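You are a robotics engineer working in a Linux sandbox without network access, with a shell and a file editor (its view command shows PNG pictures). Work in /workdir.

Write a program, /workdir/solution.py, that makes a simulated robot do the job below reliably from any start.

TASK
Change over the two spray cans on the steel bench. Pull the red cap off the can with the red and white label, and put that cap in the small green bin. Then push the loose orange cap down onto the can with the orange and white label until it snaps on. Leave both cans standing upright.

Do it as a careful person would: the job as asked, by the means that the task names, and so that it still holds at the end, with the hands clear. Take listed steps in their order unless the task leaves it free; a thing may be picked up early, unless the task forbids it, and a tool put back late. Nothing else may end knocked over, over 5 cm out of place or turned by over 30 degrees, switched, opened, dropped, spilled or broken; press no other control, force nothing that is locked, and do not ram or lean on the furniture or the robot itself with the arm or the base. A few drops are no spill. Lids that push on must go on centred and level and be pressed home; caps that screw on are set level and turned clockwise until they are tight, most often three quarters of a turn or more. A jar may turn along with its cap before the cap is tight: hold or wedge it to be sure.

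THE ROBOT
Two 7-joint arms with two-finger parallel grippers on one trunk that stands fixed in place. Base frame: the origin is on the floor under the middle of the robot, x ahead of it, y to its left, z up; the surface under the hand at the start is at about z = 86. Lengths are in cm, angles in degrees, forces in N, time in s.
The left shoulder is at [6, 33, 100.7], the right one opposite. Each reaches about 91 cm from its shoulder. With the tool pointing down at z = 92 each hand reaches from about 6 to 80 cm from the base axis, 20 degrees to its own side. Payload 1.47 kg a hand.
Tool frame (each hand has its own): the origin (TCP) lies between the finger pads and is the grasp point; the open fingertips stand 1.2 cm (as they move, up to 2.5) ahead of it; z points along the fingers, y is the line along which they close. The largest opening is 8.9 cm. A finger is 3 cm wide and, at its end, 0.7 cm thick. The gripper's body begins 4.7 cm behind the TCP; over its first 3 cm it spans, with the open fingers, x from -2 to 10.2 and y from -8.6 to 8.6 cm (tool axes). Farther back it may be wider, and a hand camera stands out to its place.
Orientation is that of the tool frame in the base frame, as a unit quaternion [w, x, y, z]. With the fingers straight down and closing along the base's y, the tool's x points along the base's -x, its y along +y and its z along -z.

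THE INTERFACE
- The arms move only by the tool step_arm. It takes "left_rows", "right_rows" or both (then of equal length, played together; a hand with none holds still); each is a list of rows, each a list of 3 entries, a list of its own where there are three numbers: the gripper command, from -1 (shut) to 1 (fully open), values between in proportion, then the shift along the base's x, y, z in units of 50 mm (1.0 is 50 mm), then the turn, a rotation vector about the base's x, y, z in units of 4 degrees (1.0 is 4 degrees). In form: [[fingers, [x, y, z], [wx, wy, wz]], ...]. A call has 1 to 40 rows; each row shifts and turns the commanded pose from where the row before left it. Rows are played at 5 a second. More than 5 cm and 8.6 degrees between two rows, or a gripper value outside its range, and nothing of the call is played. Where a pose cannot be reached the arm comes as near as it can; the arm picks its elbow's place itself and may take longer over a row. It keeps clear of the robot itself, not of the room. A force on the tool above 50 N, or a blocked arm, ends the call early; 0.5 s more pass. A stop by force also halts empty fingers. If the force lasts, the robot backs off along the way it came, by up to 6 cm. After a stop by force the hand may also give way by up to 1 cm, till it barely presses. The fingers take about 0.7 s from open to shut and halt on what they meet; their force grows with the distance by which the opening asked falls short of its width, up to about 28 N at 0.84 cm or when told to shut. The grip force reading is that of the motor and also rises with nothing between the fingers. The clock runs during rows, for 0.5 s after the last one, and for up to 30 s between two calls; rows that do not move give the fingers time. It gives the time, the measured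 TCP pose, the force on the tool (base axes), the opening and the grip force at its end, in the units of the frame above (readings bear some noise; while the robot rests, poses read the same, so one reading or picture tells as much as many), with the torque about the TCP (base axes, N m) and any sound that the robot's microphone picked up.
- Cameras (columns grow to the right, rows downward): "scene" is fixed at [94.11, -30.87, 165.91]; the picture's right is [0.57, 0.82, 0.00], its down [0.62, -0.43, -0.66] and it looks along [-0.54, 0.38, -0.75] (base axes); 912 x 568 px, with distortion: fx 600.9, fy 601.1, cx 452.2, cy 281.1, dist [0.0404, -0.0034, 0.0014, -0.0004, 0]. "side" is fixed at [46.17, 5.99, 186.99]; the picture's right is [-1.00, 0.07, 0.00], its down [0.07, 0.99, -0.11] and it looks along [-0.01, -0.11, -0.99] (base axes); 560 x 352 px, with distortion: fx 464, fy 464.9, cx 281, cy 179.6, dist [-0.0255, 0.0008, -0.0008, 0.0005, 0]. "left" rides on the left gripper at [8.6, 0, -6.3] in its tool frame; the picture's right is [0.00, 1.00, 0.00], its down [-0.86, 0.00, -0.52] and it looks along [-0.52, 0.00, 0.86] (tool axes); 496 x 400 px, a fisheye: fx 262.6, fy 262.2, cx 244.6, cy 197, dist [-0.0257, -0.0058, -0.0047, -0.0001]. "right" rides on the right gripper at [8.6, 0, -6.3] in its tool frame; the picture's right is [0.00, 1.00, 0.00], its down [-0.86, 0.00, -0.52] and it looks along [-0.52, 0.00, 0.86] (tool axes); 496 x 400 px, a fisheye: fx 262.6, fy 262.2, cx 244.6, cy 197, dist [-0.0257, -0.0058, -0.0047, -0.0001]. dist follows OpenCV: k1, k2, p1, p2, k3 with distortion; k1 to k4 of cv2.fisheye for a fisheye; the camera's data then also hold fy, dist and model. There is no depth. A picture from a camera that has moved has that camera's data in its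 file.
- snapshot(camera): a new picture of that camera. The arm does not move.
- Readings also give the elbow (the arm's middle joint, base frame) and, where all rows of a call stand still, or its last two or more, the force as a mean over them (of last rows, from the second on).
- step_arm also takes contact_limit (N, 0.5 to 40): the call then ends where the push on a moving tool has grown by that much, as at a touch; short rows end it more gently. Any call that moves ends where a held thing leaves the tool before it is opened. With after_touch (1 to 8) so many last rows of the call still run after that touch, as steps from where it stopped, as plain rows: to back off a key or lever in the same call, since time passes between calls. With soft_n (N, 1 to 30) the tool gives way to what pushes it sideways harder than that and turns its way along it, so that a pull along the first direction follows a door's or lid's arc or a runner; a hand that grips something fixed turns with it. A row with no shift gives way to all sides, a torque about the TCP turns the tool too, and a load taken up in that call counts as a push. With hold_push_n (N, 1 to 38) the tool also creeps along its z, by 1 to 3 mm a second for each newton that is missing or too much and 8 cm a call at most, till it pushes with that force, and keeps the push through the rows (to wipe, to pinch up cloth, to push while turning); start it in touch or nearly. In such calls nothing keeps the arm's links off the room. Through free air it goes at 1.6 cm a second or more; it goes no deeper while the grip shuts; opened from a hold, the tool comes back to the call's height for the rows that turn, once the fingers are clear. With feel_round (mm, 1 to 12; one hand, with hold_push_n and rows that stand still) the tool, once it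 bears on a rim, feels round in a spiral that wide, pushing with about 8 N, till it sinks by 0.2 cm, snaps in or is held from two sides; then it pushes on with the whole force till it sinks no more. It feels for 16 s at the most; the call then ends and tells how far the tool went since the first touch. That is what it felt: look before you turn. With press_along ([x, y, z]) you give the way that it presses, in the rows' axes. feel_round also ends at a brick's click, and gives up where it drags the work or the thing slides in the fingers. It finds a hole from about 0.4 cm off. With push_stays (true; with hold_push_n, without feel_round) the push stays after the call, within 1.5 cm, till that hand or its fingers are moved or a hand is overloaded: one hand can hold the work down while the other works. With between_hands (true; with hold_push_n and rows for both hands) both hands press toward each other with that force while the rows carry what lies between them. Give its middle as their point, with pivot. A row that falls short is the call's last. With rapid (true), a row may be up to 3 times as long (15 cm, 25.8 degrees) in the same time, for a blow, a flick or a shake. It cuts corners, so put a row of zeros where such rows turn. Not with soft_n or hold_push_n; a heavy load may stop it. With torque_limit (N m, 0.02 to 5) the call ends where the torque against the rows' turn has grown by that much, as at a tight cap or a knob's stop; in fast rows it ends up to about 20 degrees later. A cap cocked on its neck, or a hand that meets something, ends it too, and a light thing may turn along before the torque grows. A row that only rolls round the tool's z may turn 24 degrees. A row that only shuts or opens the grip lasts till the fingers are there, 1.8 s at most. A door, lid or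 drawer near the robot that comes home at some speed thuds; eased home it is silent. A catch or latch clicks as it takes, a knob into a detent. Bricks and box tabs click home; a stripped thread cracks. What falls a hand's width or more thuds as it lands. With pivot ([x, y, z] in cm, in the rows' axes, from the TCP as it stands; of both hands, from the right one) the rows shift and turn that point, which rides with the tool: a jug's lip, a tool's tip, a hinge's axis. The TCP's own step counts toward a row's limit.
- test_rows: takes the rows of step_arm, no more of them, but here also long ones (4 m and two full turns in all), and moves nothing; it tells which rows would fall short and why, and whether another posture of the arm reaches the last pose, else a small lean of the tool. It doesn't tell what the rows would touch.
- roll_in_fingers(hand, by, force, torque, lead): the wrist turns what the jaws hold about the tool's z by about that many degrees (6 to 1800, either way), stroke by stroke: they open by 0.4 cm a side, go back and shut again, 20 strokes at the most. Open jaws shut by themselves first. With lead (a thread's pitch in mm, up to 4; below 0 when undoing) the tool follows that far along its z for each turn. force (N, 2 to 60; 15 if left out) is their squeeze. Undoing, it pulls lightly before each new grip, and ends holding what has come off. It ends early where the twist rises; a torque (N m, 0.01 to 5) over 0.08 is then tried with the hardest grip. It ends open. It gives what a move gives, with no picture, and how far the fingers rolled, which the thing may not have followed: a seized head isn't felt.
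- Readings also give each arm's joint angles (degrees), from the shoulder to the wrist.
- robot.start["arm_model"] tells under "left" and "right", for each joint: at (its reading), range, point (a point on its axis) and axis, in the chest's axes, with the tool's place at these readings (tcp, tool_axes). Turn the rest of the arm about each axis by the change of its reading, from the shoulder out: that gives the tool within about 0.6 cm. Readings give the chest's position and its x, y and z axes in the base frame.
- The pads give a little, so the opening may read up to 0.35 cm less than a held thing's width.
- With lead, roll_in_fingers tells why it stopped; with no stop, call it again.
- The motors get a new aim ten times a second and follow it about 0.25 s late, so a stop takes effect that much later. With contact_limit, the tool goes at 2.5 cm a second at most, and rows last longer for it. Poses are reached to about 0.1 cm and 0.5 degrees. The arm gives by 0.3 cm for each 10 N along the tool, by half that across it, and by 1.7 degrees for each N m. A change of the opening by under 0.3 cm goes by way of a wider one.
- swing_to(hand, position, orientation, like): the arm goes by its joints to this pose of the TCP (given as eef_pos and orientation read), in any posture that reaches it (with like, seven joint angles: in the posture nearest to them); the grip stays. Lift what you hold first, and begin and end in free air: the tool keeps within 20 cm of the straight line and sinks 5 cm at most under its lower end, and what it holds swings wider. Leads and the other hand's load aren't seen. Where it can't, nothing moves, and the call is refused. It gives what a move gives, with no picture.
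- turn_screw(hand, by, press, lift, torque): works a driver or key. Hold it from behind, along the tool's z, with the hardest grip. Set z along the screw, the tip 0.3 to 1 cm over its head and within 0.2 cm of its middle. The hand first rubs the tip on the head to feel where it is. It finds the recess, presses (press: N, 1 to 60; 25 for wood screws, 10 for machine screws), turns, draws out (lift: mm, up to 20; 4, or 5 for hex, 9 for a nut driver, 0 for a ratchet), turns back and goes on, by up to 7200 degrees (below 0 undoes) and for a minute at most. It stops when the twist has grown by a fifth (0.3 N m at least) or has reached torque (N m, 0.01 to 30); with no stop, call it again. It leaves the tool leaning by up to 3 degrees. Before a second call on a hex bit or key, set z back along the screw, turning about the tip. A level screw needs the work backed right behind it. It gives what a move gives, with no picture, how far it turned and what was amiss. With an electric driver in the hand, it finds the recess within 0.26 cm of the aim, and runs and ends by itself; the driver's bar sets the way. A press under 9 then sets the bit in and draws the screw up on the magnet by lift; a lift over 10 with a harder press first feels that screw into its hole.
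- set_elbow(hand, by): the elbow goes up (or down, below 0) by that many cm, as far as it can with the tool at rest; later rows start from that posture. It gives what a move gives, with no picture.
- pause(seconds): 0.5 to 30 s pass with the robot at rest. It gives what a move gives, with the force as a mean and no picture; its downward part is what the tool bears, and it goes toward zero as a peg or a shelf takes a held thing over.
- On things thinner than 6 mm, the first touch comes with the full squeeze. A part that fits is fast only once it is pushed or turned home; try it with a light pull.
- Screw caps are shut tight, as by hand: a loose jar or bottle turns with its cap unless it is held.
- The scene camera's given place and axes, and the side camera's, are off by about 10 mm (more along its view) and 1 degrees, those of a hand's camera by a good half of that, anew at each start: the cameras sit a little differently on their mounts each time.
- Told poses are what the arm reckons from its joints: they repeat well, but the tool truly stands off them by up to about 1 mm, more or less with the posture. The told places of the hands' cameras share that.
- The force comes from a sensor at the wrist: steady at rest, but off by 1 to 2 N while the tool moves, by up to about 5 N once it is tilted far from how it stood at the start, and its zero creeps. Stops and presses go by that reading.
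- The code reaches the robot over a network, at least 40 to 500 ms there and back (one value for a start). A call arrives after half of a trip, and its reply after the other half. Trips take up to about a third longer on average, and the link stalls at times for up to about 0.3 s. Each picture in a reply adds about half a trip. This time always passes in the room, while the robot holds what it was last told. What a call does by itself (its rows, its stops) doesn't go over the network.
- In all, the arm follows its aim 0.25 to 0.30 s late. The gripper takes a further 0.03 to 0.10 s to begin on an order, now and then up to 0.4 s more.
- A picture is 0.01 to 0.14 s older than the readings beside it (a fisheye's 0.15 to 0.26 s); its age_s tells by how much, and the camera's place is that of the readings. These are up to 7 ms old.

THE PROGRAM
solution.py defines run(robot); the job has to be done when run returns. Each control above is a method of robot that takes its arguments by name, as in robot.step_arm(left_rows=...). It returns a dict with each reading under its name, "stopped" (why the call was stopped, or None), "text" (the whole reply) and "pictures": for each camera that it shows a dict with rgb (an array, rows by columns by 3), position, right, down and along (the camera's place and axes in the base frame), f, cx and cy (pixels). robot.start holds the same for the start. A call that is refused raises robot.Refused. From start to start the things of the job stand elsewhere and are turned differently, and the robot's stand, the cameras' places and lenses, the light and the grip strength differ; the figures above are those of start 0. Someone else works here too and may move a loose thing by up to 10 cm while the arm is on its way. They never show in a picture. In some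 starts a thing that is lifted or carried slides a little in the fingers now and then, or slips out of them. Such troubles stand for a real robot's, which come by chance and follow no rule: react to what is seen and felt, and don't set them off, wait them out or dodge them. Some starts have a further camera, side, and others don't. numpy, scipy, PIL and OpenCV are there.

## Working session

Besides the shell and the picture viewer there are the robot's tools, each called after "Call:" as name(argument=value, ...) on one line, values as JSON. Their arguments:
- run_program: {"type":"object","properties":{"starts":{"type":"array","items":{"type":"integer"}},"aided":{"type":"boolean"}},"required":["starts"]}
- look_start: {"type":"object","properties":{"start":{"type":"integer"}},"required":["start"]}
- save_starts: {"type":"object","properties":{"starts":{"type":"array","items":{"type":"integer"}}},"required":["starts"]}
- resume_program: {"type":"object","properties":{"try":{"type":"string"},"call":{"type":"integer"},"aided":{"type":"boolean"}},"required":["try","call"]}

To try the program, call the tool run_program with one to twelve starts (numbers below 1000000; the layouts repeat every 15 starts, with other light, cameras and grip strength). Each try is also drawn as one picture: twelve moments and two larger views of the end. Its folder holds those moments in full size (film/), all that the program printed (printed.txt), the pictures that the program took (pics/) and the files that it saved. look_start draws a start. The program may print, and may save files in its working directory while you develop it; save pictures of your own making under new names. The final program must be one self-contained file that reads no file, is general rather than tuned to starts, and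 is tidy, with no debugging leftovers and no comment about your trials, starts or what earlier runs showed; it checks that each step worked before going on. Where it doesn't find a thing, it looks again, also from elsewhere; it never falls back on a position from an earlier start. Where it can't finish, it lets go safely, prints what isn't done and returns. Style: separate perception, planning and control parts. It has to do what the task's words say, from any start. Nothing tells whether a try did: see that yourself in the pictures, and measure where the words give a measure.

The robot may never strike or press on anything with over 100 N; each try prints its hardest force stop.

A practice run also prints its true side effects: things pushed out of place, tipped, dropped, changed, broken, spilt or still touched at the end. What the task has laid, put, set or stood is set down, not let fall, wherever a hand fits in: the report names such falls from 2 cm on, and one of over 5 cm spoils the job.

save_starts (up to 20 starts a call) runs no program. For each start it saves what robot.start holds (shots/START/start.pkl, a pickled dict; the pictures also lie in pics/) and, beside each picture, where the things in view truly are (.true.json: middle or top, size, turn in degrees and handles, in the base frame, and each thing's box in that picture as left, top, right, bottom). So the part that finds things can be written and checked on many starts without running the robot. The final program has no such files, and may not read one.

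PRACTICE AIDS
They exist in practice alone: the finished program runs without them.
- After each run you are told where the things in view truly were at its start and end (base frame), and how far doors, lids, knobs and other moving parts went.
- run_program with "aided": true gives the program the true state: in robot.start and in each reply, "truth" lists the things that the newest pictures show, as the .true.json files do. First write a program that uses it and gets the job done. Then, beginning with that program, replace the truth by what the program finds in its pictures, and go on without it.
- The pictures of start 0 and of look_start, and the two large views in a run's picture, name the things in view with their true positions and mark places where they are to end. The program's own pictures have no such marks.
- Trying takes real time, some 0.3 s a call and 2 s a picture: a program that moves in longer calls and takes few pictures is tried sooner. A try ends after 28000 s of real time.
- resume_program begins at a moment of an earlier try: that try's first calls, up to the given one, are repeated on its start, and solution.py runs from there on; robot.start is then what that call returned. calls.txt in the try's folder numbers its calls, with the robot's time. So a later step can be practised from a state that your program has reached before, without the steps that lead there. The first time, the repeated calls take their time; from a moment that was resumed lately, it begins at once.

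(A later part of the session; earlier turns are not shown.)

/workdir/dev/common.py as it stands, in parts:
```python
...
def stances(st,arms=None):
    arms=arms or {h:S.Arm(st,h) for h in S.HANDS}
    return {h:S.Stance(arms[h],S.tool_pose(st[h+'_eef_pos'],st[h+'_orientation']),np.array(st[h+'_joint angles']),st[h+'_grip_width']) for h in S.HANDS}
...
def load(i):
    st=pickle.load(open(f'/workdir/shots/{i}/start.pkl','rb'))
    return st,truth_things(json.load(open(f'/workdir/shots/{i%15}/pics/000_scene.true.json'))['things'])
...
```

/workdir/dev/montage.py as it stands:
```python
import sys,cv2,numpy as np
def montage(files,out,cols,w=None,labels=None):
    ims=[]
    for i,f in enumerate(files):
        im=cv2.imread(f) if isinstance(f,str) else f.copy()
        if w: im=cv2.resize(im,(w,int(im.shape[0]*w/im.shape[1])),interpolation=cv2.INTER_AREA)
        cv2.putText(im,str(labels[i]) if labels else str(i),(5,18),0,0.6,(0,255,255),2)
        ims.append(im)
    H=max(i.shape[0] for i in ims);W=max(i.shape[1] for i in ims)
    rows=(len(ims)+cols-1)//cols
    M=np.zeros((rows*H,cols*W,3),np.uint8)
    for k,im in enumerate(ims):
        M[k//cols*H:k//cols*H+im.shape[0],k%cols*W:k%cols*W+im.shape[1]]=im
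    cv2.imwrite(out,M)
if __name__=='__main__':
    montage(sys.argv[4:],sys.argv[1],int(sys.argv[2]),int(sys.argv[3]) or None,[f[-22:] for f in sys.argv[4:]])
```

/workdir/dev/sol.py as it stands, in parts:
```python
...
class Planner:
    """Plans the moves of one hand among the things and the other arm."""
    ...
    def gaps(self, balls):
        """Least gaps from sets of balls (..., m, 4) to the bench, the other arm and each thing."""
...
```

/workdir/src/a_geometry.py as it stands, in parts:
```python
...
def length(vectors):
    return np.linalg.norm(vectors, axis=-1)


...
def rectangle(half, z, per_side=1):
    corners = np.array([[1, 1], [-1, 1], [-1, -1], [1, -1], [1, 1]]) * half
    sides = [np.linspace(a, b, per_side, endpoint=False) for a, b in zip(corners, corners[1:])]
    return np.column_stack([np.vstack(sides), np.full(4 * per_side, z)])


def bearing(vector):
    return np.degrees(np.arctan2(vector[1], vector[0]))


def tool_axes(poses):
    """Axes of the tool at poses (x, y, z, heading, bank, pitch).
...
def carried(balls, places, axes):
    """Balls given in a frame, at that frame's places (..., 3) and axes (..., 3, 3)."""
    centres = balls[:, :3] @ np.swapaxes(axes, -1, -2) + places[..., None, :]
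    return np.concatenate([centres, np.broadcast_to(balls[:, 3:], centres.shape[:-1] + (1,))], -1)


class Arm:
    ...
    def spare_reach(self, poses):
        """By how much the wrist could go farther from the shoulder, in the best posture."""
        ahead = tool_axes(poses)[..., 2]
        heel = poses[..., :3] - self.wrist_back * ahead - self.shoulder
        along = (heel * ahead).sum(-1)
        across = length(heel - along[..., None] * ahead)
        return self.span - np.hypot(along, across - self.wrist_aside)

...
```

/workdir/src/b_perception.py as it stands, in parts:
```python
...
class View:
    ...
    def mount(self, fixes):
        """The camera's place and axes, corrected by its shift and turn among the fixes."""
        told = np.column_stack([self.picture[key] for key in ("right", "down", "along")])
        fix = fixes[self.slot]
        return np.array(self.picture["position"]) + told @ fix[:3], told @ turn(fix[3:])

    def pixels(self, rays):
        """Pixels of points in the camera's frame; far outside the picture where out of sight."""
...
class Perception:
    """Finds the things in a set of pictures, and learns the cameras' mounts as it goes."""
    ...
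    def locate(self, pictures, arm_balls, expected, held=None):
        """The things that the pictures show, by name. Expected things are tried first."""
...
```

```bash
s=s.replace('''                    noise = np.diag(0.4 * (1 + (errors / tolerance) ** 2)) + 0.3
''','''                    blur = 1 + (0.05 * sighting.scale) ** 2
                    noise = np.diag(0.4 * (blur + (errors / tolerance) ** 2)) + 0.3 * blur
''')
open(p,'w').write(s)
E
cd ../dev && cat > fake.py <<'E'
"""Kinematic stand-in for the robot, with true places instead of pictures: tests planning and job logic."""
from common import *
from scipy.spatial.transform import Rotation as R
import copy
class Fake:
    class Refused(Exception): pass
    def __init__(s,st,T):
        s.start=st; s.T=dict(T); s.arms={h:S.Arm(st,h) for h in S.HANDS}; s.r={k:v for k,v in st.items() if k!='pictures'}
        s.held={}; s.t=0; s.calls=0; s.looks=0; s.minease=99
    def pose(s,h): return S.tool_pose(s.r[h+'_eef_pos'],s.r[h+'_orientation'])
    def snapshot(s,camera): return {'pictures':{camera:None}}
    def test_rows(s,**k): return {'text':'ok'}
    def step_arm(s,contact_limit=None,**k):
        (key,rows),=k.items(); h=key[:-5]; s.r=dict(s.r); s.r['stopped']=None; s.r.pop('heard',None); s.calls+=1
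        assert 1<=len(rows)<=40
        for g,d,w in rows:
            assert np.linalg.norm(d)<=1 and np.linalg.norm(w)*4<=8.6,(d,w)
            s.t+=.2
            p=np.array(s.r[h+'_eef_pos'])+5*np.array(d); q=R.from_rotvec(np.radians(4*np.array(w)))*R.from_quat(np.roll(s.r[h+'_orientation'],-1))
            if h in s.held and contact_limit and d[2]<0:
                c=s.held[h].at(S.tool_pose(p,np.roll(q.as_quat(),1))); rest=S.resting_height(np.degrees(np.arccos(np.clip(c.axis[2],-1,1))))
                floor=86+rest+(0.8 if s.T['green bin'].contains(c.place) else 0)
                oncan=S.length((c.place-s.T['orange can'].place)[:2])<1
                if oncan: floor=101.3
                if c.place[2]<floor:
                    s.r['stopped']='contact'
                    if oncan and contact_limit>10: s.r['heard']='snap'
                    break
            s.r[h+'_eef_pos']=p; s.r[h+'_orientation']=np.roll(q.as_quat(),1)
            J,e=s.arms[h].follow(np.array(s.r[h+'_joint angles']),s.pose(h)[None,None]); s.r[h+'_joint angles']=J[0,0]; s.minease=min(s.minease,e[0,0])
            if g<0:
                s.r[h+'_grip_width']=6.55
                if h not in s.held:
                    for n in('red cap','orange cap'):
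                        if S.length(s.T[n].place-p)<2: s.held[h]=S.Load.taken(h,s.pose(h),s.T[n])
            else: s.r[h+'_grip_width']=(g+1)*4.45; s.held.pop(h,None)
            if h in s.held: s.T[s.held[h].cap.name]=s.held[h].at(s.pose(h))
        return s.r
def simulate(st,T,verbose=True):
    f=Fake(st,T)
    def locate(self,*a): f.looks+=1; return dict(f.T)
    S.Perception.locate=locate
    def travel(self,plans):
        t0=time.time(); plan=S.Job._travel(self,plans)
        if verbose and len(plan.stations)>1:
            pl=self.planner(plan.hand); path,_=S.sample_path(plan.stations[None],1,5); J,e=pl.arm.follow(pl.stance.joints,path); b=pl.arm.balls(J,pl.tool)
            print(f'   {time.time()-t0:.1f}s',plan.hand,plan.stations[-1].round(1),'gaps',pl.gaps(b).min(1)[0].round(1),'ease',e.min().round(),'J6',J[0,-1,5].round())
        return plan
    if not hasattr(S.Job,'_travel'): S.Job._travel=S.Job.travel
    S.Job.travel=travel
    t0=time.time(); S.run(f); print(f'   cpu {time.time()-t0:.0f} robot {f.t:.0f} calls {f.calls} looks {f.looks} ease {f.minease:.0f}')
if __name__=='__main__':
    for i in map(int,sys.argv[1:]):
        print('layout',i); simulate(*load(i))
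E
(python3 fake.py 0 1 2 3 4 5 6 7 > f0.txt 2>&1 & sleep 1; python3 fake.py 8 9 10 11 12 13 14 > f1.txt 2>&1; wait); cat f0.txt f1.txt
```

```text
layout 0
Traceback (most recent call last):
  File "/workdir/dev/fake.py", line 54, in <module>
    print('layout',i); simulate(*load(i))
                       ~~~~~~~~^^^^^^^^^^
  File "/workdir/dev/fake.py", line 51, in simulate
    t0=time.time(); S.run(f); print(f'   cpu {time.time()-t0:.0f} robot {f.t:.0f} calls {f.calls} looks {f.looks} ease {f.minease:.0f}')
                    ~~~~~^^^
  File "/workdir/dev/sol.py", line 1387, in run
    if job.pursue(job.bin_red_cap, job.red_done, ("red cap", "red can", "green bin")):
       ~~~~~~~~~~^^^^^^^^^^^^^^^^^^^^^^^^^^^^^^^^^^^^^^^^^^^^^^^^^^^^^^^^^^^^^^^^^^^^
  File "/workdir/dev/sol.py", line 1355, in pursue
    self.survey(*needed)
    ~~~~~~~~~~~^^^^^^^^^
  File "/workdir/dev/sol.py", line 1136, in survey
    self.stand_aside(hand, variant)
    ~~~~~~~~~~~~~~~~^^^^^^^^^^^^^^^
  File "/workdir/dev/sol.py", line 1184, in stand_aside
    self.travel(self.planner(hand).plans(poses, np.arange(len(poses)) / 2))
    ~~~~~~~~~~~^^^^^^^^^^^^^^^^^^^^^^^^^^^^^^^^^^^^^^^^^^^^^^^^^^^^^^^^^^^^
  File "/workdir/dev/fake.py", line 44, in travel
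    t0=time.time(); plan=S.Job._travel(self,plans)
                         ~~~~~~~~~~~~~^^^^^^^^^^^^
  File "/workdir/dev/sol.py", line 1169, in travel
    for plan in plans:
                ^^^^^
  File "/workdir/dev/sol.py", line 918, in plans
    rated = self.rate(approaches, costs)[0]
            ~~~~~~~~~^^^^^^^^^^^^^^^^^^^
  File "/workdir/dev/sol.py", line 863, in rate
    screened = self.screen(approaches, costs)
  File "/workdir/dev/sol.py", line 857, in screen
    poses, _ = sample_path(approaches[left], 4.0, 15)
               ~~~~~~~~~~~^^^^^^^^^^^^^^^^^^^^^^^^^^^
  File "/workdir/dev/sol.py", line 156, in sample_path
    steps = np.maximum(np.ceil(steps.reshape(-1, legs.shape[-2]).max(0)), 1).astype(int)
                               ~~~~~~~~~~~~~^^^^^^^^^^^^^^^^^^^^
ValueError: cannot reshape array of size 0 into shape (0)
layout 8
Traceback (most recent call last):
  File "/workdir/dev/fake.py", line 54, in <module>
    print('layout',i); simulate(*load(i))
                       ~~~~~~~~^^^^^^^^^^
  File "/workdir/dev/fake.py", line 51, in simulate
    t0=time.time(); S.run(f); print(f'   cpu {time.time()-t0:.0f} robot {f.t:.0f} calls {f.calls} looks {f.looks} ease {f.minease:.0f}')
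                    ~~~~~^^^
  File "/workdir/dev/sol.py", line 1387, in run
    if job.pursue(job.bin_red_cap, job.red_done, ("red cap", "red can", "green bin")):
       ~~~~~~~~~~^^^^^^^^^^^^^^^^^^^^^^^^^^^^^^^^^^^^^^^^^^^^^^^^^^^^^^^^^^^^^^^^^^^^
  File "/workdir/dev/sol.py", line 1355, in pursue
    self.survey(*needed)
    ~~~~~~~~~~~^^^^^^^^^
  File "/workdir/dev/sol.py", line 1136, in survey
    self.stand_aside(hand, variant)
    ~~~~~~~~~~~~~~~~^^^^^^^^^^^^^^^
  File "/workdir/dev/sol.py", line 1184, in stand_aside
    self.travel(self.planner(hand).plans(poses, np.arange(len(poses)) / 2))
    ~~~~~~~~~~~^^^^^^^^^^^^^^^^^^^^^^^^^^^^^^^^^^^^^^^^^^^^^^^^^^^^^^^^^^^^
  File "/workdir/dev/fake.py", line 44, in travel
    t0=time.time(); plan=S.Job._travel(self,plans)
                         ~~~~~~~~~~~~~^^^^^^^^^^^^
  File "/workdir/dev/sol.py", line 1169, in travel
    for plan in plans:
                ^^^^^
  File "/workdir/dev/sol.py", line 918, in plans
    rated = self.rate(approaches, costs)[0]
            ~~~~~~~~~^^^^^^^^^^^^^^^^^^^
  File "/workdir/dev/sol.py", line 863, in rate
    screened = self.screen(approaches, costs)
  File "/workdir/dev/sol.py", line 857, in screen
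    poses, _ = sample_path(approaches[left], 4.0, 15)
               ~~~~~~~~~~~^^^^^^^^^^^^^^^^^^^^^^^^^^^
  File "/workdir/dev/sol.py", line 156, in sample_path
    steps = np.maximum(np.ceil(steps.reshape(-1, legs.shape[-2]).max(0)), 1).astype(int)
                               ~~~~~~~~~~~~~^^^^^^^^^^^^^^^^^^^^
ValueError: cannot reshape array of size 0 into shape (0)
```

```bash
cd /workdir/dev && python3 - <<'E'
p='../src/a_geometry.py'; s=open(p).read()
s=s.replace("np.ceil(steps.reshape(-1, legs.shape[-2]).max(0))","np.ceil(np.atleast_2d(steps).max(0))")
open(p,'w').write(s)
E
cat > allfake.sh <<'E'
(python3 fake.py 0 1 2 3 4 5 6 7 > f0.txt 2>&1 & sleep 2; python3 fake.py 8 9 10 11 12 13 14 > f1.txt 2>&1; wait); cat f0.txt f1.txt
E
bash allfake.sh
```

```text
layout 0
   3.5s right [  49.    12.    95.3 -273.7    0.     9. ] gaps [ 4.8 27.   0.8  1.   4.9  3.6  1.2] ease 35.0 J6 73.0
   0.9s left [ 49.   12.  102.1 -90.    0.   75. ] gaps [ 6.7  2.8  2.2  1.1  9.8 20.7 12.9] ease 66.0 J6 65.0
   0.4s left [ 70.    8.2  89.9 -77.    0.   75. ] gaps [ 2.  42.   8.3  1.6 15.4 18.3] ease 35.0 J6 62.0
   1.1s right [  42.     0.    89.1 -255.     0.    90. ] gaps [ 1.7 23.7  4.6 17.3 11.1 13.7  1.1] ease 61.0 J6 52.0
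   0.3s right [  59.   -14.8  102.1 -285.     0.    90. ] gaps [ 6.7 42.  19.3 20.9 12.9  1.7] ease 50.0 J6 76.0
Done.
   cpu 8 robot 78 calls 46 looks 19 ease 32
layout 1
   2.6s left [ 52.4  13.8  95.3 -72.5   0.    5. ] gaps [ 4.1 42.   1.   1.4  3.4 18.1 12.5] ease 28.0 J6 91.0
   0.7s right [  52.4   13.8  102.1 -270.     0.    60. ] gaps [ 6.7  3.3  2.   1.1  9.1 13.  16.5] ease 43.0 J6 52.0
   0.4s right [  69.7    9.    89.9 -345.     0.    60. ] gaps [ 1.9 30.7  5.4  1.4  4.9 15.4] ease 42.0 J6 33.0
   1.0s right [  37.     0.    89.1 -270.     0.    90. ] gaps [ 1.7 22.7 10.8 22.3 18.5  7.2  1.1] ease 53.0 J6 50.0
   0.3s right [  50.5  -10.3  102.1 -300.     0.    90. ] gaps [ 6.7 38.9 14.4 22.1 15.   1.7] ease 67.0 J6 73.0
Done.
   cpu 7 robot 77 calls 46 looks 19 ease 25
layout 2
   3.1s left [ 47.4  12.   95.3 -96.9   0.    5. ] gaps [ 4.1 42.   1.   1.4  8.1 17.2  8.8] ease 50.0 J6 52.0
   0.9s right [  47.4   12.   102.1 -270.     0.    60. ] gaps [ 6.7  3.6  2.   1.1 12.3 11.2 12.6] ease 59.0 J6 48.0
   0.3s right [  72.3    9.8   89.9 -294.     0.    60. ] gaps [ 1.9 38.9 12.8  1.4  4.4 17.2] ease 17.0 J6 47.0
   0.8s right [  42.     0.    89.1 -255.     0.   105. ] gaps [ 1.5 21.9  3.1 19.8  8.4  4.5  1.1] ease 70.0 J6 66.0
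   0.3s right [  47.4  -10.   102.1 -270.     0.   105. ] gaps [ 6.7 32.5  8.5 25.7 17.3  1.6] ease 64.0 J6 83.0
Done.
   cpu 7 robot 78 calls 46 looks 19 ease 17
layout 3
   2.7s left [ 45.7  17.   95.3 -72.    0.    5. ] gaps [ 4.1 42.   1.   1.4  8.9 16.3  6.9] ease 25.0 J6 72.0
   0.8s right [ 45.7  17.  102.1 105.    0.   60. ] gaps [ 6.7  3.6  2.   1.1 12.2 11.3 11.9] ease 44.0 J6 56.0
   0.4s right [67.4  8.6 89.9 64.   0.  60. ] gaps [ 1.9 37.1 11.6  1.1  3.7 14.2] ease 46.0 J6 35.0
   0.7s left [  42.     5.    89.1 -120.     0.    90. ] gaps [ 1.7 28.5  3.2 16.   8.5  2.1  1.1] ease 54.0 J6 50.0
   0.3s left [  45.7   -5.   102.1 -135.     0.    90. ] gaps [ 6.7 19.3 14.5 22.2 18.   1.7] ease 53.0 J6 76.0
Done.
   cpu 7 robot 79 calls 46 looks 19 ease -inf
layout 4
   2.2s right [  59.4   21.8   95.3 -304.3    0.     9. ] gaps [ 4.8 20.5  0.8  1.   5.5  4.7  5.4] ease 6.0 J6 29.0
   0.7s left [  59.4   21.8  102.1 -105.     0.    60. ] gaps [ 6.7  2.9  2.   1.1 14.5 24.  23.1] ease 39.0 J6 90.0
   0.3s left [ 77.9   6.9  89.9 -52.    0.   60. ] gaps [ 1.9 38.5  3.5  1.4 14.8 19.5] ease 31.0 J6 55.0
   1.0s right [  37.     5.    89.1 -240.     0.    90. ] gaps [ 1.7 18.7 15.8 29.9 15.3 12.8  1.1] ease 62.0 J6 52.0
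   0.3s right [  55.3   -7.1  102.1 -270.     0.    90. ] gaps [ 6.7 35.6 17.8 20.6 15.1  1.7] ease 51.0 J6 76.0
Done.
   cpu 6 robot 82 calls 46 looks 19 ease 6
layout 5
   2.5s left [ 59.3  11.7  95.3 -91.8   0.    5. ] gaps [ 4.1 42.   1.   1.4 16.8 12.5 13.2] ease 37.0 J6 109.0
   0.9s right [  59.3   11.7  102.1 -285.     0.    60. ] gaps [ 6.7  3.5  2.   1.1 21.1  6.7 17. ] ease 34.0 J6 50.0
   0.4s right [  50.3  -13.2   89.1 -270.     0.    60. ] gaps [ 1.1 42.  17.8 22.1  4.2  8.6] ease 53.0 J6 47.0
   1.6s right [  50.3  -13.2   89.4 -261.3    0.    90. ] gaps [ 2.  38.6 13.7  1.1 22.2  2.7  6.5] ease 61.0 J6 52.0
   0.4s right [  40.5   10.6   89.1 -255.     0.    90. ] gaps [ 1.4 17.9  7.5 35.6 15.1  6.3] ease 71.0 J6 57.0
   1.6s left [ 40.5  10.6  89.4 -98.2   0.   90. ] gaps [ 2.  32.9  6.9  1.1 34.6 13.3  5. ] ease 45.0 J6 50.0
   0.4s left [  40.5   10.6   89.1 -105.     0.    90. ] gaps [ 1.4 34.9  7.8 35.2 13.2  4.8] ease 45.0 J6 49.0
   1.6s left [ 40.5  10.6  89.4 -90.1   0.   90. ] gaps [ 2.  33.2  6.6  1.1 34.6 14.   5. ] ease 45.0 J6 50.0
   0.4s left [ 40.5  10.6  89.1 -90.    0.   90. ] gaps [ 1.4 35.2  7.2 35.2 14.   4.7] ease 45.0 J6 49.0
   1.7s left [  40.5   10.6   89.4 -100.     0.    90. ] gaps [ 2.  32.9  7.   1.1 34.6 13.1  5. ] ease 45.0 J6 50.0
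   0.4s left [  40.5   10.6   89.1 -105.     0.    90. ] gaps [ 1.4 34.9  7.8 35.2 13.2  4.8] ease 45.0 J6 49.0
   1.6s left [  40.5   10.6   89.4 -102.1    0.    90. ] gaps [ 2.  32.9  7.1  1.1 34.6 12.9  5. ] ease 45.0 J6 50.0
   0.3s left [  40.5   10.6   89.1 -105.     0.    90. ] gaps [ 1.4 34.9  7.8 35.2 13.2  4.8] ease 45.0 J6 49.0
   1.6s left [ 40.5  10.6  89.4 -99.1   0.   90. ] gaps [ 2.  32.9  6.9  1.1 34.6 13.2  5. ] ease 45.0 J6 50.0
   0.3s left [  40.5   10.6   89.1 -105.     0.    90. ] gaps [ 1.4 34.9  7.8 35.2 13.2  4.8] ease 45.0 J6 49.0
   1.4s left [ 40.5  10.6  89.4 -94.3   0.   90. ] gaps [ 2.  33.   6.7  1.1 34.6 13.6  5. ] ease 45.0 J6 50.0
   0.3s left [ 40.5  10.6  89.1 -90.    0.   90. ] gaps [ 1.4 35.2  7.2 35.2 14.   4.7] ease 45.0 J6 49.0
Not done: the red cap is not in the bin; the orange cap is not snapped on.
   cpu 22 robot 203 calls 133 looks 53 ease 30
layout 6
   2.0s left [ 59.7   8.4  95.3 265.4   0.    5. ] gaps [ 4.1 42.   1.   1.4 13.6  9.1  9.7] ease 41.0 J6 58.0
   0.7s right [  59.7    8.4  102.1 -285.     0.    60. ] gaps [ 6.7  3.6  2.   1.1 16.2  4.7 13.9] ease 40.0 J6 51.0
   0.3s right [  40.1   -7.1   89.1 -255.     0.    60. ] gaps [ 1.1 35.3 15.8 21.7  5.8  5.9] ease 42.0 J6 48.0
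   1.7s left [ 40.1  -7.1  89.4 241.3   0.   90. ] gaps [ 2.  17.1 15.7  1.1 22.1  7.6  6.7] ease 71.0 J6 55.0
   0.4s left [ 40.1  -7.1  89.1 240.    0.   90. ] gaps [ 1.4 20.3 15.7 22.3  8.1  6.5] ease 70.0 J6 54.0
   1.6s right [  40.1   -7.1   89.4 -249.4    0.    90. ] gaps [ 2.  29.6 13.2  1.1 23.8  5.6  5.6] ease 49.0 J6 50.0
   0.4s right [  40.1   -7.1   89.1 -240.     0.    90. ] gaps [ 1.4 32.2 13.4 25.   6.7  5.2] ease 48.0 J6 49.0
   1.7s right [  40.1   -7.1   89.4 -247.5    0.    90. ] gaps [ 2.  29.7 13.1  1.1 24.   5.7  5.6] ease 49.0 J6 50.0
   0.4s right [  40.1   -7.1   89.1 -240.     0.    90. ] gaps [ 1.4 32.2 13.4 25.   6.7  5.2] ease 48.0 J6 49.0
   1.7s left [ 40.1  -7.1  89.4 238.1   0.   90. ] gaps [ 2.  17.2 15.7  1.1 22.4  8.   6.4] ease 71.0 J6 55.0
   0.4s left [ 40.1  -7.1  89.1 240.    0.   90. ] gaps [ 1.4 20.3 15.7 22.3  8.1  6.5] ease 70.0 J6 54.0
   1.8s left [ 40.1  -7.1  89.4 236.4   0.   90. ] gaps [ 2.  17.3 15.7  1.1 22.6  8.2  6.2] ease 71.0 J6 55.0
   0.3s left [ 40.1  -7.1  89.1 240.    0.   90. ] gaps [ 1.4 20.3 15.7 22.3  8.1  6.5] ease 70.0 J6 54.0
   1.7s right [  40.1   -7.1   89.4 -251.6    0.    90. ] gaps [ 2.  29.6 13.4  1.1 23.6  5.5  5.4] ease 49.0 J6 50.0
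   0.4s right [  40.1   -7.1   89.1 -240.     0.    90. ] gaps [ 1.4 32.2 13.4 25.   6.7  5.2] ease 48.0 J6 49.0
   1.6s left [ 40.1  -7.1  89.4 243.2   0.   90. ] gaps [ 2.  17.1 15.8  1.1 22.   7.4  6.8] ease 71.0 J6 55.0
   0.3s left [ 40.1  -7.1  89.1 240.    0.   90. ] gaps [ 1.4 20.3 15.7 22.3  8.1  6.5] ease 70.0 J6 54.0
Not done: the red cap is not in the bin; the orange cap is not snapped on.
   cpu 21 robot 205 calls 133 looks 53 ease -inf
layout 7
   2.5s left [ 50.   12.   95.3 -95.5   0.    5. ] gaps [ 4.1 42.   1.   1.4  7.8 17.4  9. ] ease 53.0 J6 48.0
   0.8s right [ 50.   12.  102.1  90.    0.   60. ] gaps [ 6.7  3.6  2.   1.1 11.6 11.2 12.9] ease 53.0 J6 50.0
   0.3s right [70.8 -3.7 89.9 82.   0.  60. ] gaps [ 1.9 42.  17.5  1.4  7.7 18. ] ease 39.0 J6 53.0
   0.9s right [ 42.    0.   89.1 105.    0.   90. ] gaps [ 1.7 23.7  5.4 17.9 11.6  3.6  1.1] ease 61.0 J6 52.0
   0.3s right [ 50.  -10.  102.1  90.    0.   90. ] gaps [ 6.7 35.  11.5 16.3 10.   1.7] ease 68.0 J6 73.0
Done.
   cpu 6 robot 77 calls 46 looks 19 ease 30
layout 8
   3.2s left [ 51.7   2.   95.3 -94.2   0.    5. ] gaps [ 4.1 41.5  1.   1.4  2.3 13.3  8.6] ease 32.0 J6 92.0
   1.0s right [  51.7    2.   102.1 -285.     0.    75. ] gaps [ 6.7  3.4  2.2  1.1  8.8 10.2 13.2] ease 53.0 J6 60.0
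   0.4s right [  68.1   -0.    89.9 -288.     0.    75. ] gaps [ 2.  41.5  4.7  1.5  7.  20.6] ease 33.0 J6 58.0
   1.1s right [  37.    -5.    89.1 -270.     0.    90. ] gaps [ 1.7 27.2  5.3 19.7 12.7  8.2  1.1] ease 46.0 J6 49.0
   0.3s right [  51.7  -15.7  102.1 -285.     0.    90. ] gaps [ 6.7 42.   8.8 18.5 12.5  1.7] ease 70.0 J6 72.0
Done.
   cpu 8 robot 77 calls 46 looks 19 ease 25
layout 9
   4.4s left [ 37.   17.   95.3 252.7   0.    5. ] gaps [ 4.1 42.   1.   1.4 11.1 23.4  6.9] ease 38.0 J6 61.0
   1.0s right [  37.    17.   102.1 -270.     0.    75. ] gaps [ 6.7  3.2  2.2  1.1 15.4 23.5 12.6] ease 50.0 J6 59.0
   0.4s right [  63.     7.1   89.9 -300.     0.    75. ] gaps [ 2.  34.9 16.   1.6  4.  11.2] ease 42.0 J6 53.0
   1.1s right [  42.     5.    89.1 -195.     0.    90. ] gaps [ 1.7 23.6  3.7 13.4  5.7 10.5  1.1] ease 62.0 J6 55.0
   0.3s right [  56.1   -8.5  102.1 -210.     0.    90. ] gaps [ 6.7 36.9 21.1 12.5  9.9  1.7] ease 51.0 J6 77.0
Done.
   cpu 9 robot 81 calls 46 looks 19 ease 29
layout 10
   2.2s left [ 68.9  10.9  95.3 -89.4   0.    5. ] gaps [ 4.1 42.   1.   1.4  6.4 16.9 20.5] ease 34.0 J6 59.0
   0.8s right [ 68.9  10.9 102.1  60.    0.   50. ] gaps [ 6.7  2.7  2.   1.1 12.  10.1 22.6] ease 26.0 J6 38.0
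   0.3s right [55.7  5.4 89.1 90.   0.  50. ] gaps [ 1.1 34.   5.7 17.2  5.9  3.3] ease 75.0 J6 40.0
   1.6s left [  55.7    5.4   89.4 -109.8    0.    90. ] gaps [ 2.  34.3  5.4  1.1 17.5  9.5  6.6] ease 60.0 J6 58.0
   0.4s left [  55.7    5.4   89.1 -120.     0.    90. ] gaps [ 1.4 35.9  5.7 18.3  9.2  7.1] ease 67.0 J6 58.0
   1.5s left [  55.7    5.4   89.4 -117.4    0.    90. ] gaps [ 2.  34.   5.8  1.1 17.8  8.9  7.2] ease 60.0 J6 58.0
   0.4s left [  55.7    5.4   89.1 -120.     0.    90. ] gaps [ 1.4 35.9  5.7 18.3  9.2  7.1] ease 67.0 J6 58.0
   1.6s left [  55.7    5.4   89.4 -115.7    0.    90. ] gaps [ 2.  34.1  5.9  1.1 17.7  9.   7. ] ease 60.0 J6 58.0
   0.4s left [  55.7    5.4   89.1 -120.     0.    90. ] gaps [ 1.4 35.9  5.7 18.3  9.2  7.1] ease 67.0 J6 58.0
   1.6s left [  55.7    5.4   89.4 -120.9    0.    90. ] gaps [ 2.  34.   5.6  1.1 17.9  8.6  7.2] ease 60.0 J6 58.0
   0.4s left [  55.7    5.4   89.1 -120.     0.    90. ] gaps [ 1.4 35.9  5.7 18.3  9.2  7.1] ease 67.0 J6 58.0
   1.6s left [  55.7    5.4   89.4 -110.1    0.    90. ] gaps [ 2.  34.2  5.5  1.1 17.5  9.5  6.7] ease 60.0 J6 58.0
   0.4s left [  55.7    5.4   89.1 -120.     0.    90. ] gaps [ 1.4 35.9  5.7 18.3  9.2  7.1] ease 67.0 J6 57.0
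   1.5s left [  55.7    5.4   89.4 -110.8    0.    90. ] gaps [ 2.  34.2  5.6  1.1 17.5  9.4  6.7] ease 60.0 J6 58.0
   0.4s left [  55.7    5.4   89.1 -120.     0.    90. ] gaps [ 1.4 35.9  5.7 18.3  9.2  7.1] ease 67.0 J6 58.0
   1.6s left [  55.7    5.4   89.4 -117.     0.    90. ] gaps [ 2.  34.   5.9  1.1 17.7  8.9  7.1] ease 60.0 J6 58.0
   0.4s left [  55.7    5.4   89.1 -120.     0.    90. ] gaps [ 1.4 35.9  5.7 18.3  9.2  7.1] ease 67.0 J6 58.0
Not done: the red cap is not in the bin; the orange cap is not snapped on.
   cpu 21 robot 207 calls 133 looks 53 ease -inf
layout 11
   2.7s left [ 56.7   6.2  95.3 -97.8   0.    5. ] gaps [ 4.1 42.   1.   1.4 13.2 21.2 21.8] ease 37.0 J6 105.0
   0.7s right [  56.7    6.2  102.1 -285.     0.    60. ] gaps [ 6.7  3.6  2.   1.1 15.5 15.  24.1] ease 53.0 J6 48.0
   0.3s right [  78.3   -7.5   89.9 -388.     0.    60. ] gaps [ 1.9 37.3  6.5  1.1  7.5 14.9] ease 18.0 J6 52.0
   1.0s right [  32.   -10.    89.1 -285.     0.    90. ] gaps [ 1.7 31.8 18.2 34.8 19.2  7.   1.1] ease 33.0 J6 51.0
   0.3s right [  48.7  -18.9  102.1 -315.     0.    90. ] gaps [ 6.7 42.  16.5 25.8 18.8  1.7] ease 67.0 J6 72.0
Done.
   cpu 7 robot 79 calls 46 looks 19 ease 18
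layout 12
   2.6s left [ 56.   10.1  95.3 285.4   0.    5. ] gaps [ 4.1 42.   1.   1.4 12.5 14.8 22.8] ease 32.0 J6 94.0
   0.8s right [  56.    10.1  102.1 -270.     0.    60. ] gaps [ 6.7  3.5  2.   1.1 14.3 12.4 24.9] ease 38.0 J6 59.0
   0.4s right [  68.2  -12.2   89.9 -321.     0.    60. ] gaps [ 1.9 42.  14.8  1.4  4.3 19.6] ease 75.0 J6 26.0
   0.9s right [  32.   -10.    89.1 -225.     0.    90. ] gaps [ 1.7 31.4 19.1 27.3 13.9  5.3  1.1] ease 33.0 J6 50.0
   0.3s right [  45.8   -9.9  102.1 -240.     0.    90. ] gaps [ 6.7 32.6 14.5 17.2  9.6  1.7] ease 69.0 J6 72.0
Done.
   cpu 7 robot 79 calls 46 looks 19 ease 31
layout 13
   1.0s left [  72.2   21.7   95.3 -449.7    0.     9. ] gaps [ 3.3 42.   0.8  1.  13.7 14.6 22.1] ease 20.0 J6 70.0
   0.6s right [ 72.2  21.7 102.1  45.    0.   32. ] gaps [ 6.7  1.   2.   1.  13.4  6.9 12.5] ease 16.0 J6 10.0
   0.3s right [58.6 -7.5 89.1 30.   0.  32. ] gaps [ 1.1 41.1 24.7 20.2 12.2  5.2] ease 43.0 J6 -46.0
   1.3s right [58.6 -7.5 89.4 78.1  0.  90. ] gaps [ 2.  36.7 18.1  1.1 16.   6.8  8.2] ease 40.0 J6 63.0
   0.2s right [58.6 -7.5 89.1 75.   0.  90. ] gaps [ 1.4 36.6 18.  16.6  6.4  8.1] ease 40.0 J6 63.0
   1.3s right [58.6 -7.5 89.4 63.2  0.  90. ] gaps [ 2.  36.1 17.8  1.1 16.5  4.8  7.1] ease 44.0 J6 64.0
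   0.2s right [58.6 -7.5 89.1 75.   0.  90. ] gaps [ 1.4 36.4 18.  16.6  6.4  8.1] ease 42.0 J6 64.0
   1.4s right [58.6 -7.5 89.4 69.3  0.  90. ] gaps [ 2.  35.1 17.9  1.1 16.3  5.6  7.5] ease 49.0 J6 66.0
   0.3s right [58.6 -7.5 89.1 75.   0.  90. ] gaps [ 1.4 35.2 18.  16.6  6.4  8.1] ease 48.0 J6 65.0
   1.5s right [ 58.6  -7.5  89.4 103.5   0.   90. ] gaps [ 2.  38.  20.4  1.1 16.4  6.2  7.8] ease 54.0 J6 69.0
   0.3s right [ 58.6  -7.5  89.1 105.    0.   90. ] gaps [ 1.4 39.6 20.6 16.9  6.6  7.4] ease 61.0 J6 69.0
   1.5s right [58.6 -7.5 89.4 74.2  0.  90. ] gaps [ 2.  35.4 18.   1.1 16.1  6.3  7.9] ease 47.0 J6 66.0
   0.3s right [58.6 -7.5 89.1 75.   0.  90. ] gaps [ 1.4 35.4 18.  16.6  6.4  8.1] ease 47.0 J6 65.0
   1.5s right [58.6 -7.5 89.4 98.9  0.  90. ] gaps [ 2.  38.3 19.9  1.1 16.2  6.7  8.2] ease 54.0 J6 68.0
   0.3s right [58.6 -7.5 89.1 90.   0.  90. ] gaps [ 1.4 40.9 19.  16.5  7.9  9. ] ease 61.0 J6 67.0
   1.5s right [58.6 -7.5 89.4 60.   0.  90. ] gaps [ 2.  36.  17.9  1.1 16.7  4.4  6.9] ease 44.0 J6 65.0
   0.3s right [58.6 -7.5 89.1 75.   0.  90. ] gaps [ 1.4 36.4 18.  16.6  6.4  8.1] ease 42.0 J6 64.0
Not done: the red cap is not in the bin; the orange cap is not snapped on.
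   cpu 17 robot 207 calls 133 looks 53 ease 16
layout 14
   2.8s left [ 58.9   6.5  95.3 -76.6   0.    5. ] gaps [ 4.1 42.   1.   1.4  3.  15.7  9.7] ease 34.0 J6 92.0
   0.7s right [ 58.9   6.5 102.1  90.    0.   60. ] gaps [ 6.7  3.5  2.   1.1  9.5 10.3 13.8] ease 34.0 J6 64.0
   0.2s right [75.5  7.9 90.6 42.   0.  60. ] gaps [ 2.6 34.7  2.7  0.8  6.7 16. ] ease 16.0 J6 45.0
   0.9s right [42.   0.  89.1 75.   0.  90. ] gaps [ 1.7 25.6  8.1 23.5 19.5 11.1  1.1] ease 61.0 J6 52.0
   0.2s right [ 58.9 -14.5 102.1  45.    0.   90. ] gaps [ 6.7 42.  13.6 22.2 14.5  1.7] ease 50.0 J6 77.0
Done.
   cpu 7 robot 78 calls 46 looks 19 ease 14
```

```bash
cd /workdir/dev && cat > b1.py <<'E'
from common import *
import itertools
for i in (5,6,10,13):
    st,T=load(i); Z=stances(st); b=T['green bin']
    for h in S.HANDS:
        P=S.Planner(h,{h:Z[h]},[T[n] for n in('green bin','red can','orange can')],7.7)
        print(i,h,'dist',S.length((b.place-P.arm.shoulder)[:2]).round(1), 'span',P.arm.span.round(1),P.arm.wrist_back.round(1),P.arm.wrist_aside.round(1))
        for pitch in (60,55,50,45,40,35,30,25):
            o=f'   {pitch}'
            for up in (0,0.7,1.4,2.1,3):
                sp=np.array(list(itertools.product(np.arange(-4,4.1,1),np.arange(-1.5,1.6,.75),[0.8+2.3+0.8+up])))
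                pl=b.place+sp@b.axes.T; a=S.bearing(b.place-P.arm.shoulder)
                poses=np.array([[*p,a+d,0,pitch] for p in pl for d in range(-40,41,5)])
                g=P.gaps(S.carried(P.tool,poses[:,:3],S.tool_axes(poses))).min(1); r=P.arm.spare_reach(poses)
                r[g<0.35]=-99; k=r.argmax(); o+=f' | +{up}: {r[k]:5.1f} ({poses[k,3]-a:4.0f})'
            print(o)
E
python3 b1.py
```

```text
5 left dist 91.2 span 64.9 24.7 7.6
   60 | +0:  -6.2 (  10) | +0.7:  -6.1 (   5) | +1.4:  -5.9 (   0) | +2.1:  -6.0 (   0) | +3:  -6.1 (   0)
   55 | +0:  -4.8 (  15) | +0.7:  -4.5 (   5) | +1.4:  -4.3 (   0) | +2.1:  -4.3 (   0) | +3:  -4.4 (   0)
   50 | +0:  -4.2 (  10) | +0.7:  -3.2 (  10) | +1.4:  -3.1 (   5) | +2.1:  -2.9 (   0) | +3:  -2.9 (   0)
   45 | +0:  -4.4 (  10) | +0.7:  -2.3 (  15) | +1.4:  -2.0 (  10) | +2.1:  -1.6 (   0) | +3:  -1.6 (   0)
   40 | +0: -99.0 ( -40) | +0.7:  -3.4 (  15) | +1.4:  -1.0 (  10) | +2.1:  -0.6 (   5) | +3:  -0.6 (   0)
   35 | +0: -99.0 ( -40) | +0.7: -99.0 ( -40) | +1.4:  -0.9 (  10) | +2.1:   0.1 (  10) | +3:   0.2 (   0)
   30 | +0: -99.0 ( -40) | +0.7: -99.0 ( -40) | +1.4: -99.0 ( -40) | +2.1:   0.4 (  15) | +3:   0.8 (   0)
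   25 | +0: -99.0 ( -40) | +0.7: -99.0 ( -40) | +1.4: -99.0 ( -40) | +2.1: -99.0 ( -40) | +3:   1.1 (   0)
5 right dist 88.3 span 64.9 24.7 7.6
   60 | +0:  -3.8 ( -20) | +0.7:  -3.6 ( -15) | +1.4:  -3.0 ( -10) | +2.1:  -2.9 (   0) | +3:  -3.0 (   0)
   55 | +0:  -2.7 ( -25) | +0.7:  -2.0 ( -15) | +1.4:  -1.4 ( -10) | +2.1:  -1.3 (  -5) | +3:  -1.4 (   0)
   50 | +0:  -1.9 ( -25) | +0.7:  -1.0 ( -20) | +1.4:  -0.5 ( -20) | +2.1:   0.2 (  -5) | +3:   0.1 (   0)
   45 | +0:  -2.2 ( -20) | +0.7:  -0.3 ( -25) | +1.4:   0.4 (  -5) | +2.1:   1.3 ( -10) | +3:   1.4 (   0)
   40 | +0: -99.0 ( -40) | +0.7:  -0.8 ( -15) | +1.4:   1.2 ( -10) | +2.1:   2.1 ( -15) | +3:   2.5 (   0)
   35 | +0: -99.0 ( -40) | +0.7: -99.0 ( -40) | +1.4:   1.4 ( -20) | +2.1:   2.5 ( -20) | +3:   3.3 (   0)
   30 | +0: -99.0 ( -40) | +0.7: -99.0 ( -40) | +1.4: -99.0 ( -40) | +2.1:   2.7 ( -25) | +3:   3.9 (   0)
   25 | +0: -99.0 ( -40) | +0.7: -99.0 ( -40) | +1.4: -99.0 ( -40) | +2.1:   0.8 ( -25) | +3:   4.2 (  -5)
6 left dist 88.3 span 64.9 24.7 7.6
   60 | +0: -99.0 ( -40) | +0.7: -99.0 ( -40) | +1.4:  -1.1 (  -5) | +2.1:  -1.2 (  -5) | +3:  -1.3 (   0)
   55 | +0: -99.0 ( -40) | +0.7: -99.0 ( -40) | +1.4:  -3.9 (  35) | +2.1:   0.4 (  -5) | +3:   0.4 (   0)
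   50 | +0: -99.0 ( -40) | +0.7: -99.0 ( -40) | +1.4: -99.0 ( -40) | +2.1:   1.9 (  -5) | +3:   1.9 (   0)
   45 | +0: -99.0 ( -40) | +0.7: -99.0 ( -40) | +1.4: -99.0 ( -40) | +2.1:   3.2 (  -5) | +3:   3.2 (   0)
   40 | +0: -99.0 ( -40) | +0.7: -99.0 ( -40) | +1.4: -99.0 ( -40) | +2.1:   4.2 (  -5) | +3:   4.3 (   0)
   35 | +0: -99.0 ( -40) | +0.7: -99.0 ( -40) | +1.4: -99.0 ( -40) | +2.1: -99.0 ( -40) | +3:   5.1 (   0)
   30 | +0: -99.0 ( -40) | +0.7: -99.0 ( -40) | +1.4: -99.0 ( -40) | +2.1: -99.0 ( -40) | +3:   5.7 (   0)
   25 | +0: -99.0 ( -40) | +0.7: -99.0 ( -40) | +1.4: -99.0 ( -40) | +2.1: -99.0 ( -40) | +3:   5.9 (  -5)
6 right dist 90.2 span 64.9 24.7 7.6
   60 | +0:  -6.7 (   5) | +0.7:  -6.0 (  15) | +1.4:  -5.2 (  10) | +2.1:  -4.9 (  15) | +3:  -4.6 (   0)
   55 | +0:  -5.9 (  10) | +0.7:  -4.7 (  10) | +1.4:  -3.6 (  10) | +2.1:  -3.5 (  -5) | +3:  -2.9 (   0)
   50 | +0:  -4.7 (  15) | +0.7:  -3.6 (  15) | +1.4:  -2.5 (   0) | +2.1:  -2.0 (   5) | +3:  -1.4 (   0)
   45 | +0:  -5.8 (  35) | +0.7:  -3.3 (  10) | +1.4:  -2.1 (  10) | +2.1:  -0.9 (  10) | +3:  -0.1 (   0)
   40 | +0: -99.0 ( -40) | +0.7:  -4.1 (  30) | +1.4:  -1.3 (  15) | +2.1:  -0.1 (  15) | +3:   0.9 (   0)
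   35 | +0: -99.0 ( -40) | +0.7: -99.0 ( -40) | +1.4:  -2.1 (  30) | +2.1:  -0.2 (  25) | +3:   1.8 (   0)
   30 | +0: -99.0 ( -40) | +0.7: -99.0 ( -40) | +1.4: -99.0 ( -40) | +2.1:   0.1 (  15) | +3:   1.9 (  15)
   25 | +0: -99.0 ( -40) | +0.7: -99.0 ( -40) | +1.4: -99.0 ( -40) | +2.1:  -3.2 (  40) | +3:   2.0 (  20)
10 left dist 89.9 span 64.9 24.7 7.6
   60 | +0:  -8.3 ( -40) | +0.7:  -8.3 ( -40) | +1.4:  -2.8 (  10) | +2.1:  -2.9 (  10) | +3:  -2.9 (   0)
   55 | +0: -99.0 ( -40) | +0.7:  -7.1 ( -40) | +1.4:  -4.8 ( -30) | +2.1:  -1.3 (  10) | +3:  -1.2 (   0)
   50 | +0: -99.0 ( -40) | +0.7: -99.0 ( -40) | +1.4:  -5.0 ( -40) | +2.1:   0.2 (  10) | +3:   0.3 (   0)
   45 | +0: -99.0 ( -40) | +0.7: -99.0 ( -40) | +1.4: -99.0 ( -40) | +2.1:   1.4 (  10) | +3:   1.6 (   0)
   40 | +0: -99.0 ( -40) | +0.7: -99.0 ( -40) | +1.4: -99.0 ( -40) | +2.1:   2.2 (  15) | +3:   2.5 ( -10)
   35 | +0: -99.0 ( -40) | +0.7: -99.0 ( -40) | +1.4: -99.0 ( -40) | +2.1: -99.0 ( -40) | +3:   2.6 (  20)
   30 | +0: -99.0 ( -40) | +0.7: -99.0 ( -40) | +1.4: -99.0 ( -40) | +2.1: -99.0 ( -40) | +3:   2.7 (  25)
   25 | +0: -99.0 ( -40) | +0.7: -99.0 ( -40) | +1.4: -99.0 ( -40) | +2.1: -99.0 ( -40) | +3:   2.8 ( -20)
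10 right dist 93.3 span 64.9 24.7 7.6
   60 | +0: -10.0 (  20) | +0.7:  -8.8 (  20) | +1.4:  -7.4 (   5) | +2.1:  -7.4 (   0) | +3:  -6.7 (   0)
   55 | +0: -10.3 (  30) | +0.7:  -8.6 (  25) | +1.4:  -6.8 (  10) | +2.1:  -5.8 (   0) | +3:  -5.1 (   0)
   50 | +0:  -9.7 (  35) | +0.7:  -7.6 (  25) | +1.4:  -5.9 (  20) | +2.1:  -4.3 (   0) | +3:  -3.6 (   0)
   45 | +0: -99.0 ( -40) | +0.7:  -7.9 (  30) | +1.4:  -6.1 (  25) | +2.1:  -3.1 (   5) | +3:  -2.3 (   0)
   40 | +0: -99.0 ( -40) | +0.7: -99.0 ( -40) | +1.4:  -6.6 (  35) | +2.1:  -3.1 (  10) | +3:  -1.2 (   0)
   35 | +0: -99.0 ( -40) | +0.7: -99.0 ( -40) | +1.4: -99.0 ( -40) | +2.1:  -4.9 (  30) | +3:  -0.5 (  -5)
   30 | +0: -99.0 ( -40) | +0.7: -99.0 ( -40) | +1.4: -99.0 ( -40) | +2.1:  -5.1 (  35) | +3:   0.1 (  -5)
   25 | +0: -99.0 ( -40) | +0.7: -99.0 ( -40) | +1.4: -99.0 ( -40) | +2.1: -99.0 ( -40) | +3:   0.3 ( -10)
13 left dist 92.2 span 64.9 24.7 7.6
   60 | +0:  -7.2 (  10) | +0.7:  -7.1 (   5) | +1.4:  -6.8 (   0) | +2.1:  -6.9 (   0) | +3:  -7.0 (   0)
   55 | +0:  -6.2 (  20) | +0.7:  -5.7 (  10) | +1.4:  -5.2 (   5) | +2.1:  -5.3 (   0) | +3:  -5.4 (   0)
   50 | +0:  -5.2 (  10) | +0.7:  -4.5 (  15) | +1.4:  -4.1 (   5) | +2.1:  -3.8 (   0) | +3:  -3.9 (   0)
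   45 | +0:  -5.7 (  15) | +0.7:  -4.0 (  20) | +1.4:  -3.8 (  25) | +2.1:  -3.4 (  -5) | +3:  -2.7 (  -5)
   40 | +0: -99.0 ( -40) | +0.7:  -5.1 (  20) | +1.4:  -3.4 (  20) | +2.1:  -3.2 ( -10) | +3:  -2.5 ( -10)
   35 | +0: -99.0 ( -40) | +0.7: -99.0 ( -40) | +1.4:  -3.3 (  20) | +2.1:  -2.6 (  20) | +3:  -2.0 ( -15)
   30 | +0: -99.0 ( -40) | +0.7: -99.0 ( -40) | +1.4: -99.0 ( -40) | +2.1:  -3.0 (  20) | +3:  -1.3 ( -15)
   25 | +0: -99.0 ( -40) | +0.7: -99.0 ( -40) | +1.4: -99.0 ( -40) | +2.1: -99.0 ( -40) | +3:  -2.4 (  25)
13 right dist 89.5 span 64.9 24.7 7.6
   60 | +0:  -5.0 ( -20) | +0.7:  -4.5 ( -10) | +1.4:  -4.1 (  -5) | +2.1:  -4.1 (   0) | +3:  -4.1 (  10)
   55 | +0:  -3.9 ( -25) | +0.7:  -3.2 ( -15) | +1.4:  -2.6 ( -10) | +2.1:  -2.5 (   0) | +3:  -2.5 (  10)
   50 | +0:  -2.6 ( -25) | +0.7:  -2.2 ( -20) | +1.4:  -1.8 ( -20) | +2.1:  -1.1 (  -5) | +3:  -1.1 (   0)
   45 | +0:  -3.4 ( -20) | +0.7:  -1.5 ( -25) | +1.4:  -0.6 ( -15) | +2.1:   0.2 (  -5) | +3:   0.2 (   0)
   40 | +0: -99.0 ( -40) | +0.7:  -2.0 ( -15) | +1.4:   0.0 ( -20) | +2.1:   1.1 ( -10) | +3:   1.3 (   0)
   35 | +0: -99.0 ( -40) | +0.7: -99.0 ( -40) | +1.4:   0.2 ( -20) | +2.1:   1.7 ( -15) | +3:   2.1 (   0)
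   30 | +0: -99.0 ( -40) | +0.7: -99.0 ( -40) | +1.4: -99.0 ( -40) | +2.1:   1.4 ( -10) | +3:   2.7 (   0)
   25 | +0: -99.0 ( -40) | +0.7: -99.0 ( -40) | +1.4: -99.0 ( -40) | +2.1: -99.0 ( -40) | +3:   2.9 (  -5)
```

```bash
cd /workdir/dev && cat > u4.py <<'E'
from common import *
ims=[]
for i in (3,20,7,5):
    st,T=load(i); P=S.Perception()
    balls=np.vstack([s.balls() for s in stances(st).values()])
    th=P.locate(st['pictures'],balls,{}); b=th['green bin']
    for v in (P.views[0],P.views[3]):
        eye,ax=v.mount(P.fixes); pr=lambda p: v.pixels((p@b.axes.T+b.place-eye)@ax)
        c=pr(np.array([[0,0,3.]]))[0]; w=int(26*v.picture['f']/S.length(b.place-eye)); z=480/w
        im=cv2.resize(cv2.getRectSubPix(np.ascontiguousarray(v.picture['rgb'][...,::-1]),(w,w),tuple(map(float,c))),(480,480),interpolation=cv2.INTER_CUBIC)
        im=np.clip(im*1.8,0,255).astype(np.uint8)
        for half,h,col in((S.BIN_RIM,6,(255,0,255)),(S.BIN_MOUTH,6,(0,0,255)),(S.BIN_INSIDE,.8,(255,255,0)),(S.BIN_FOOT,0,(0,255,255))):
            for q in pr(S.rectangle(half,h,4)): cv2.circle(im,tuple(int(round(a)) for a in (q-c+w/2)*z-.5),2,col,-1)
        ims.append(im)
montage(ims,'m1.png',4)
E
python3 u4.py
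```

```text
(no output)
```

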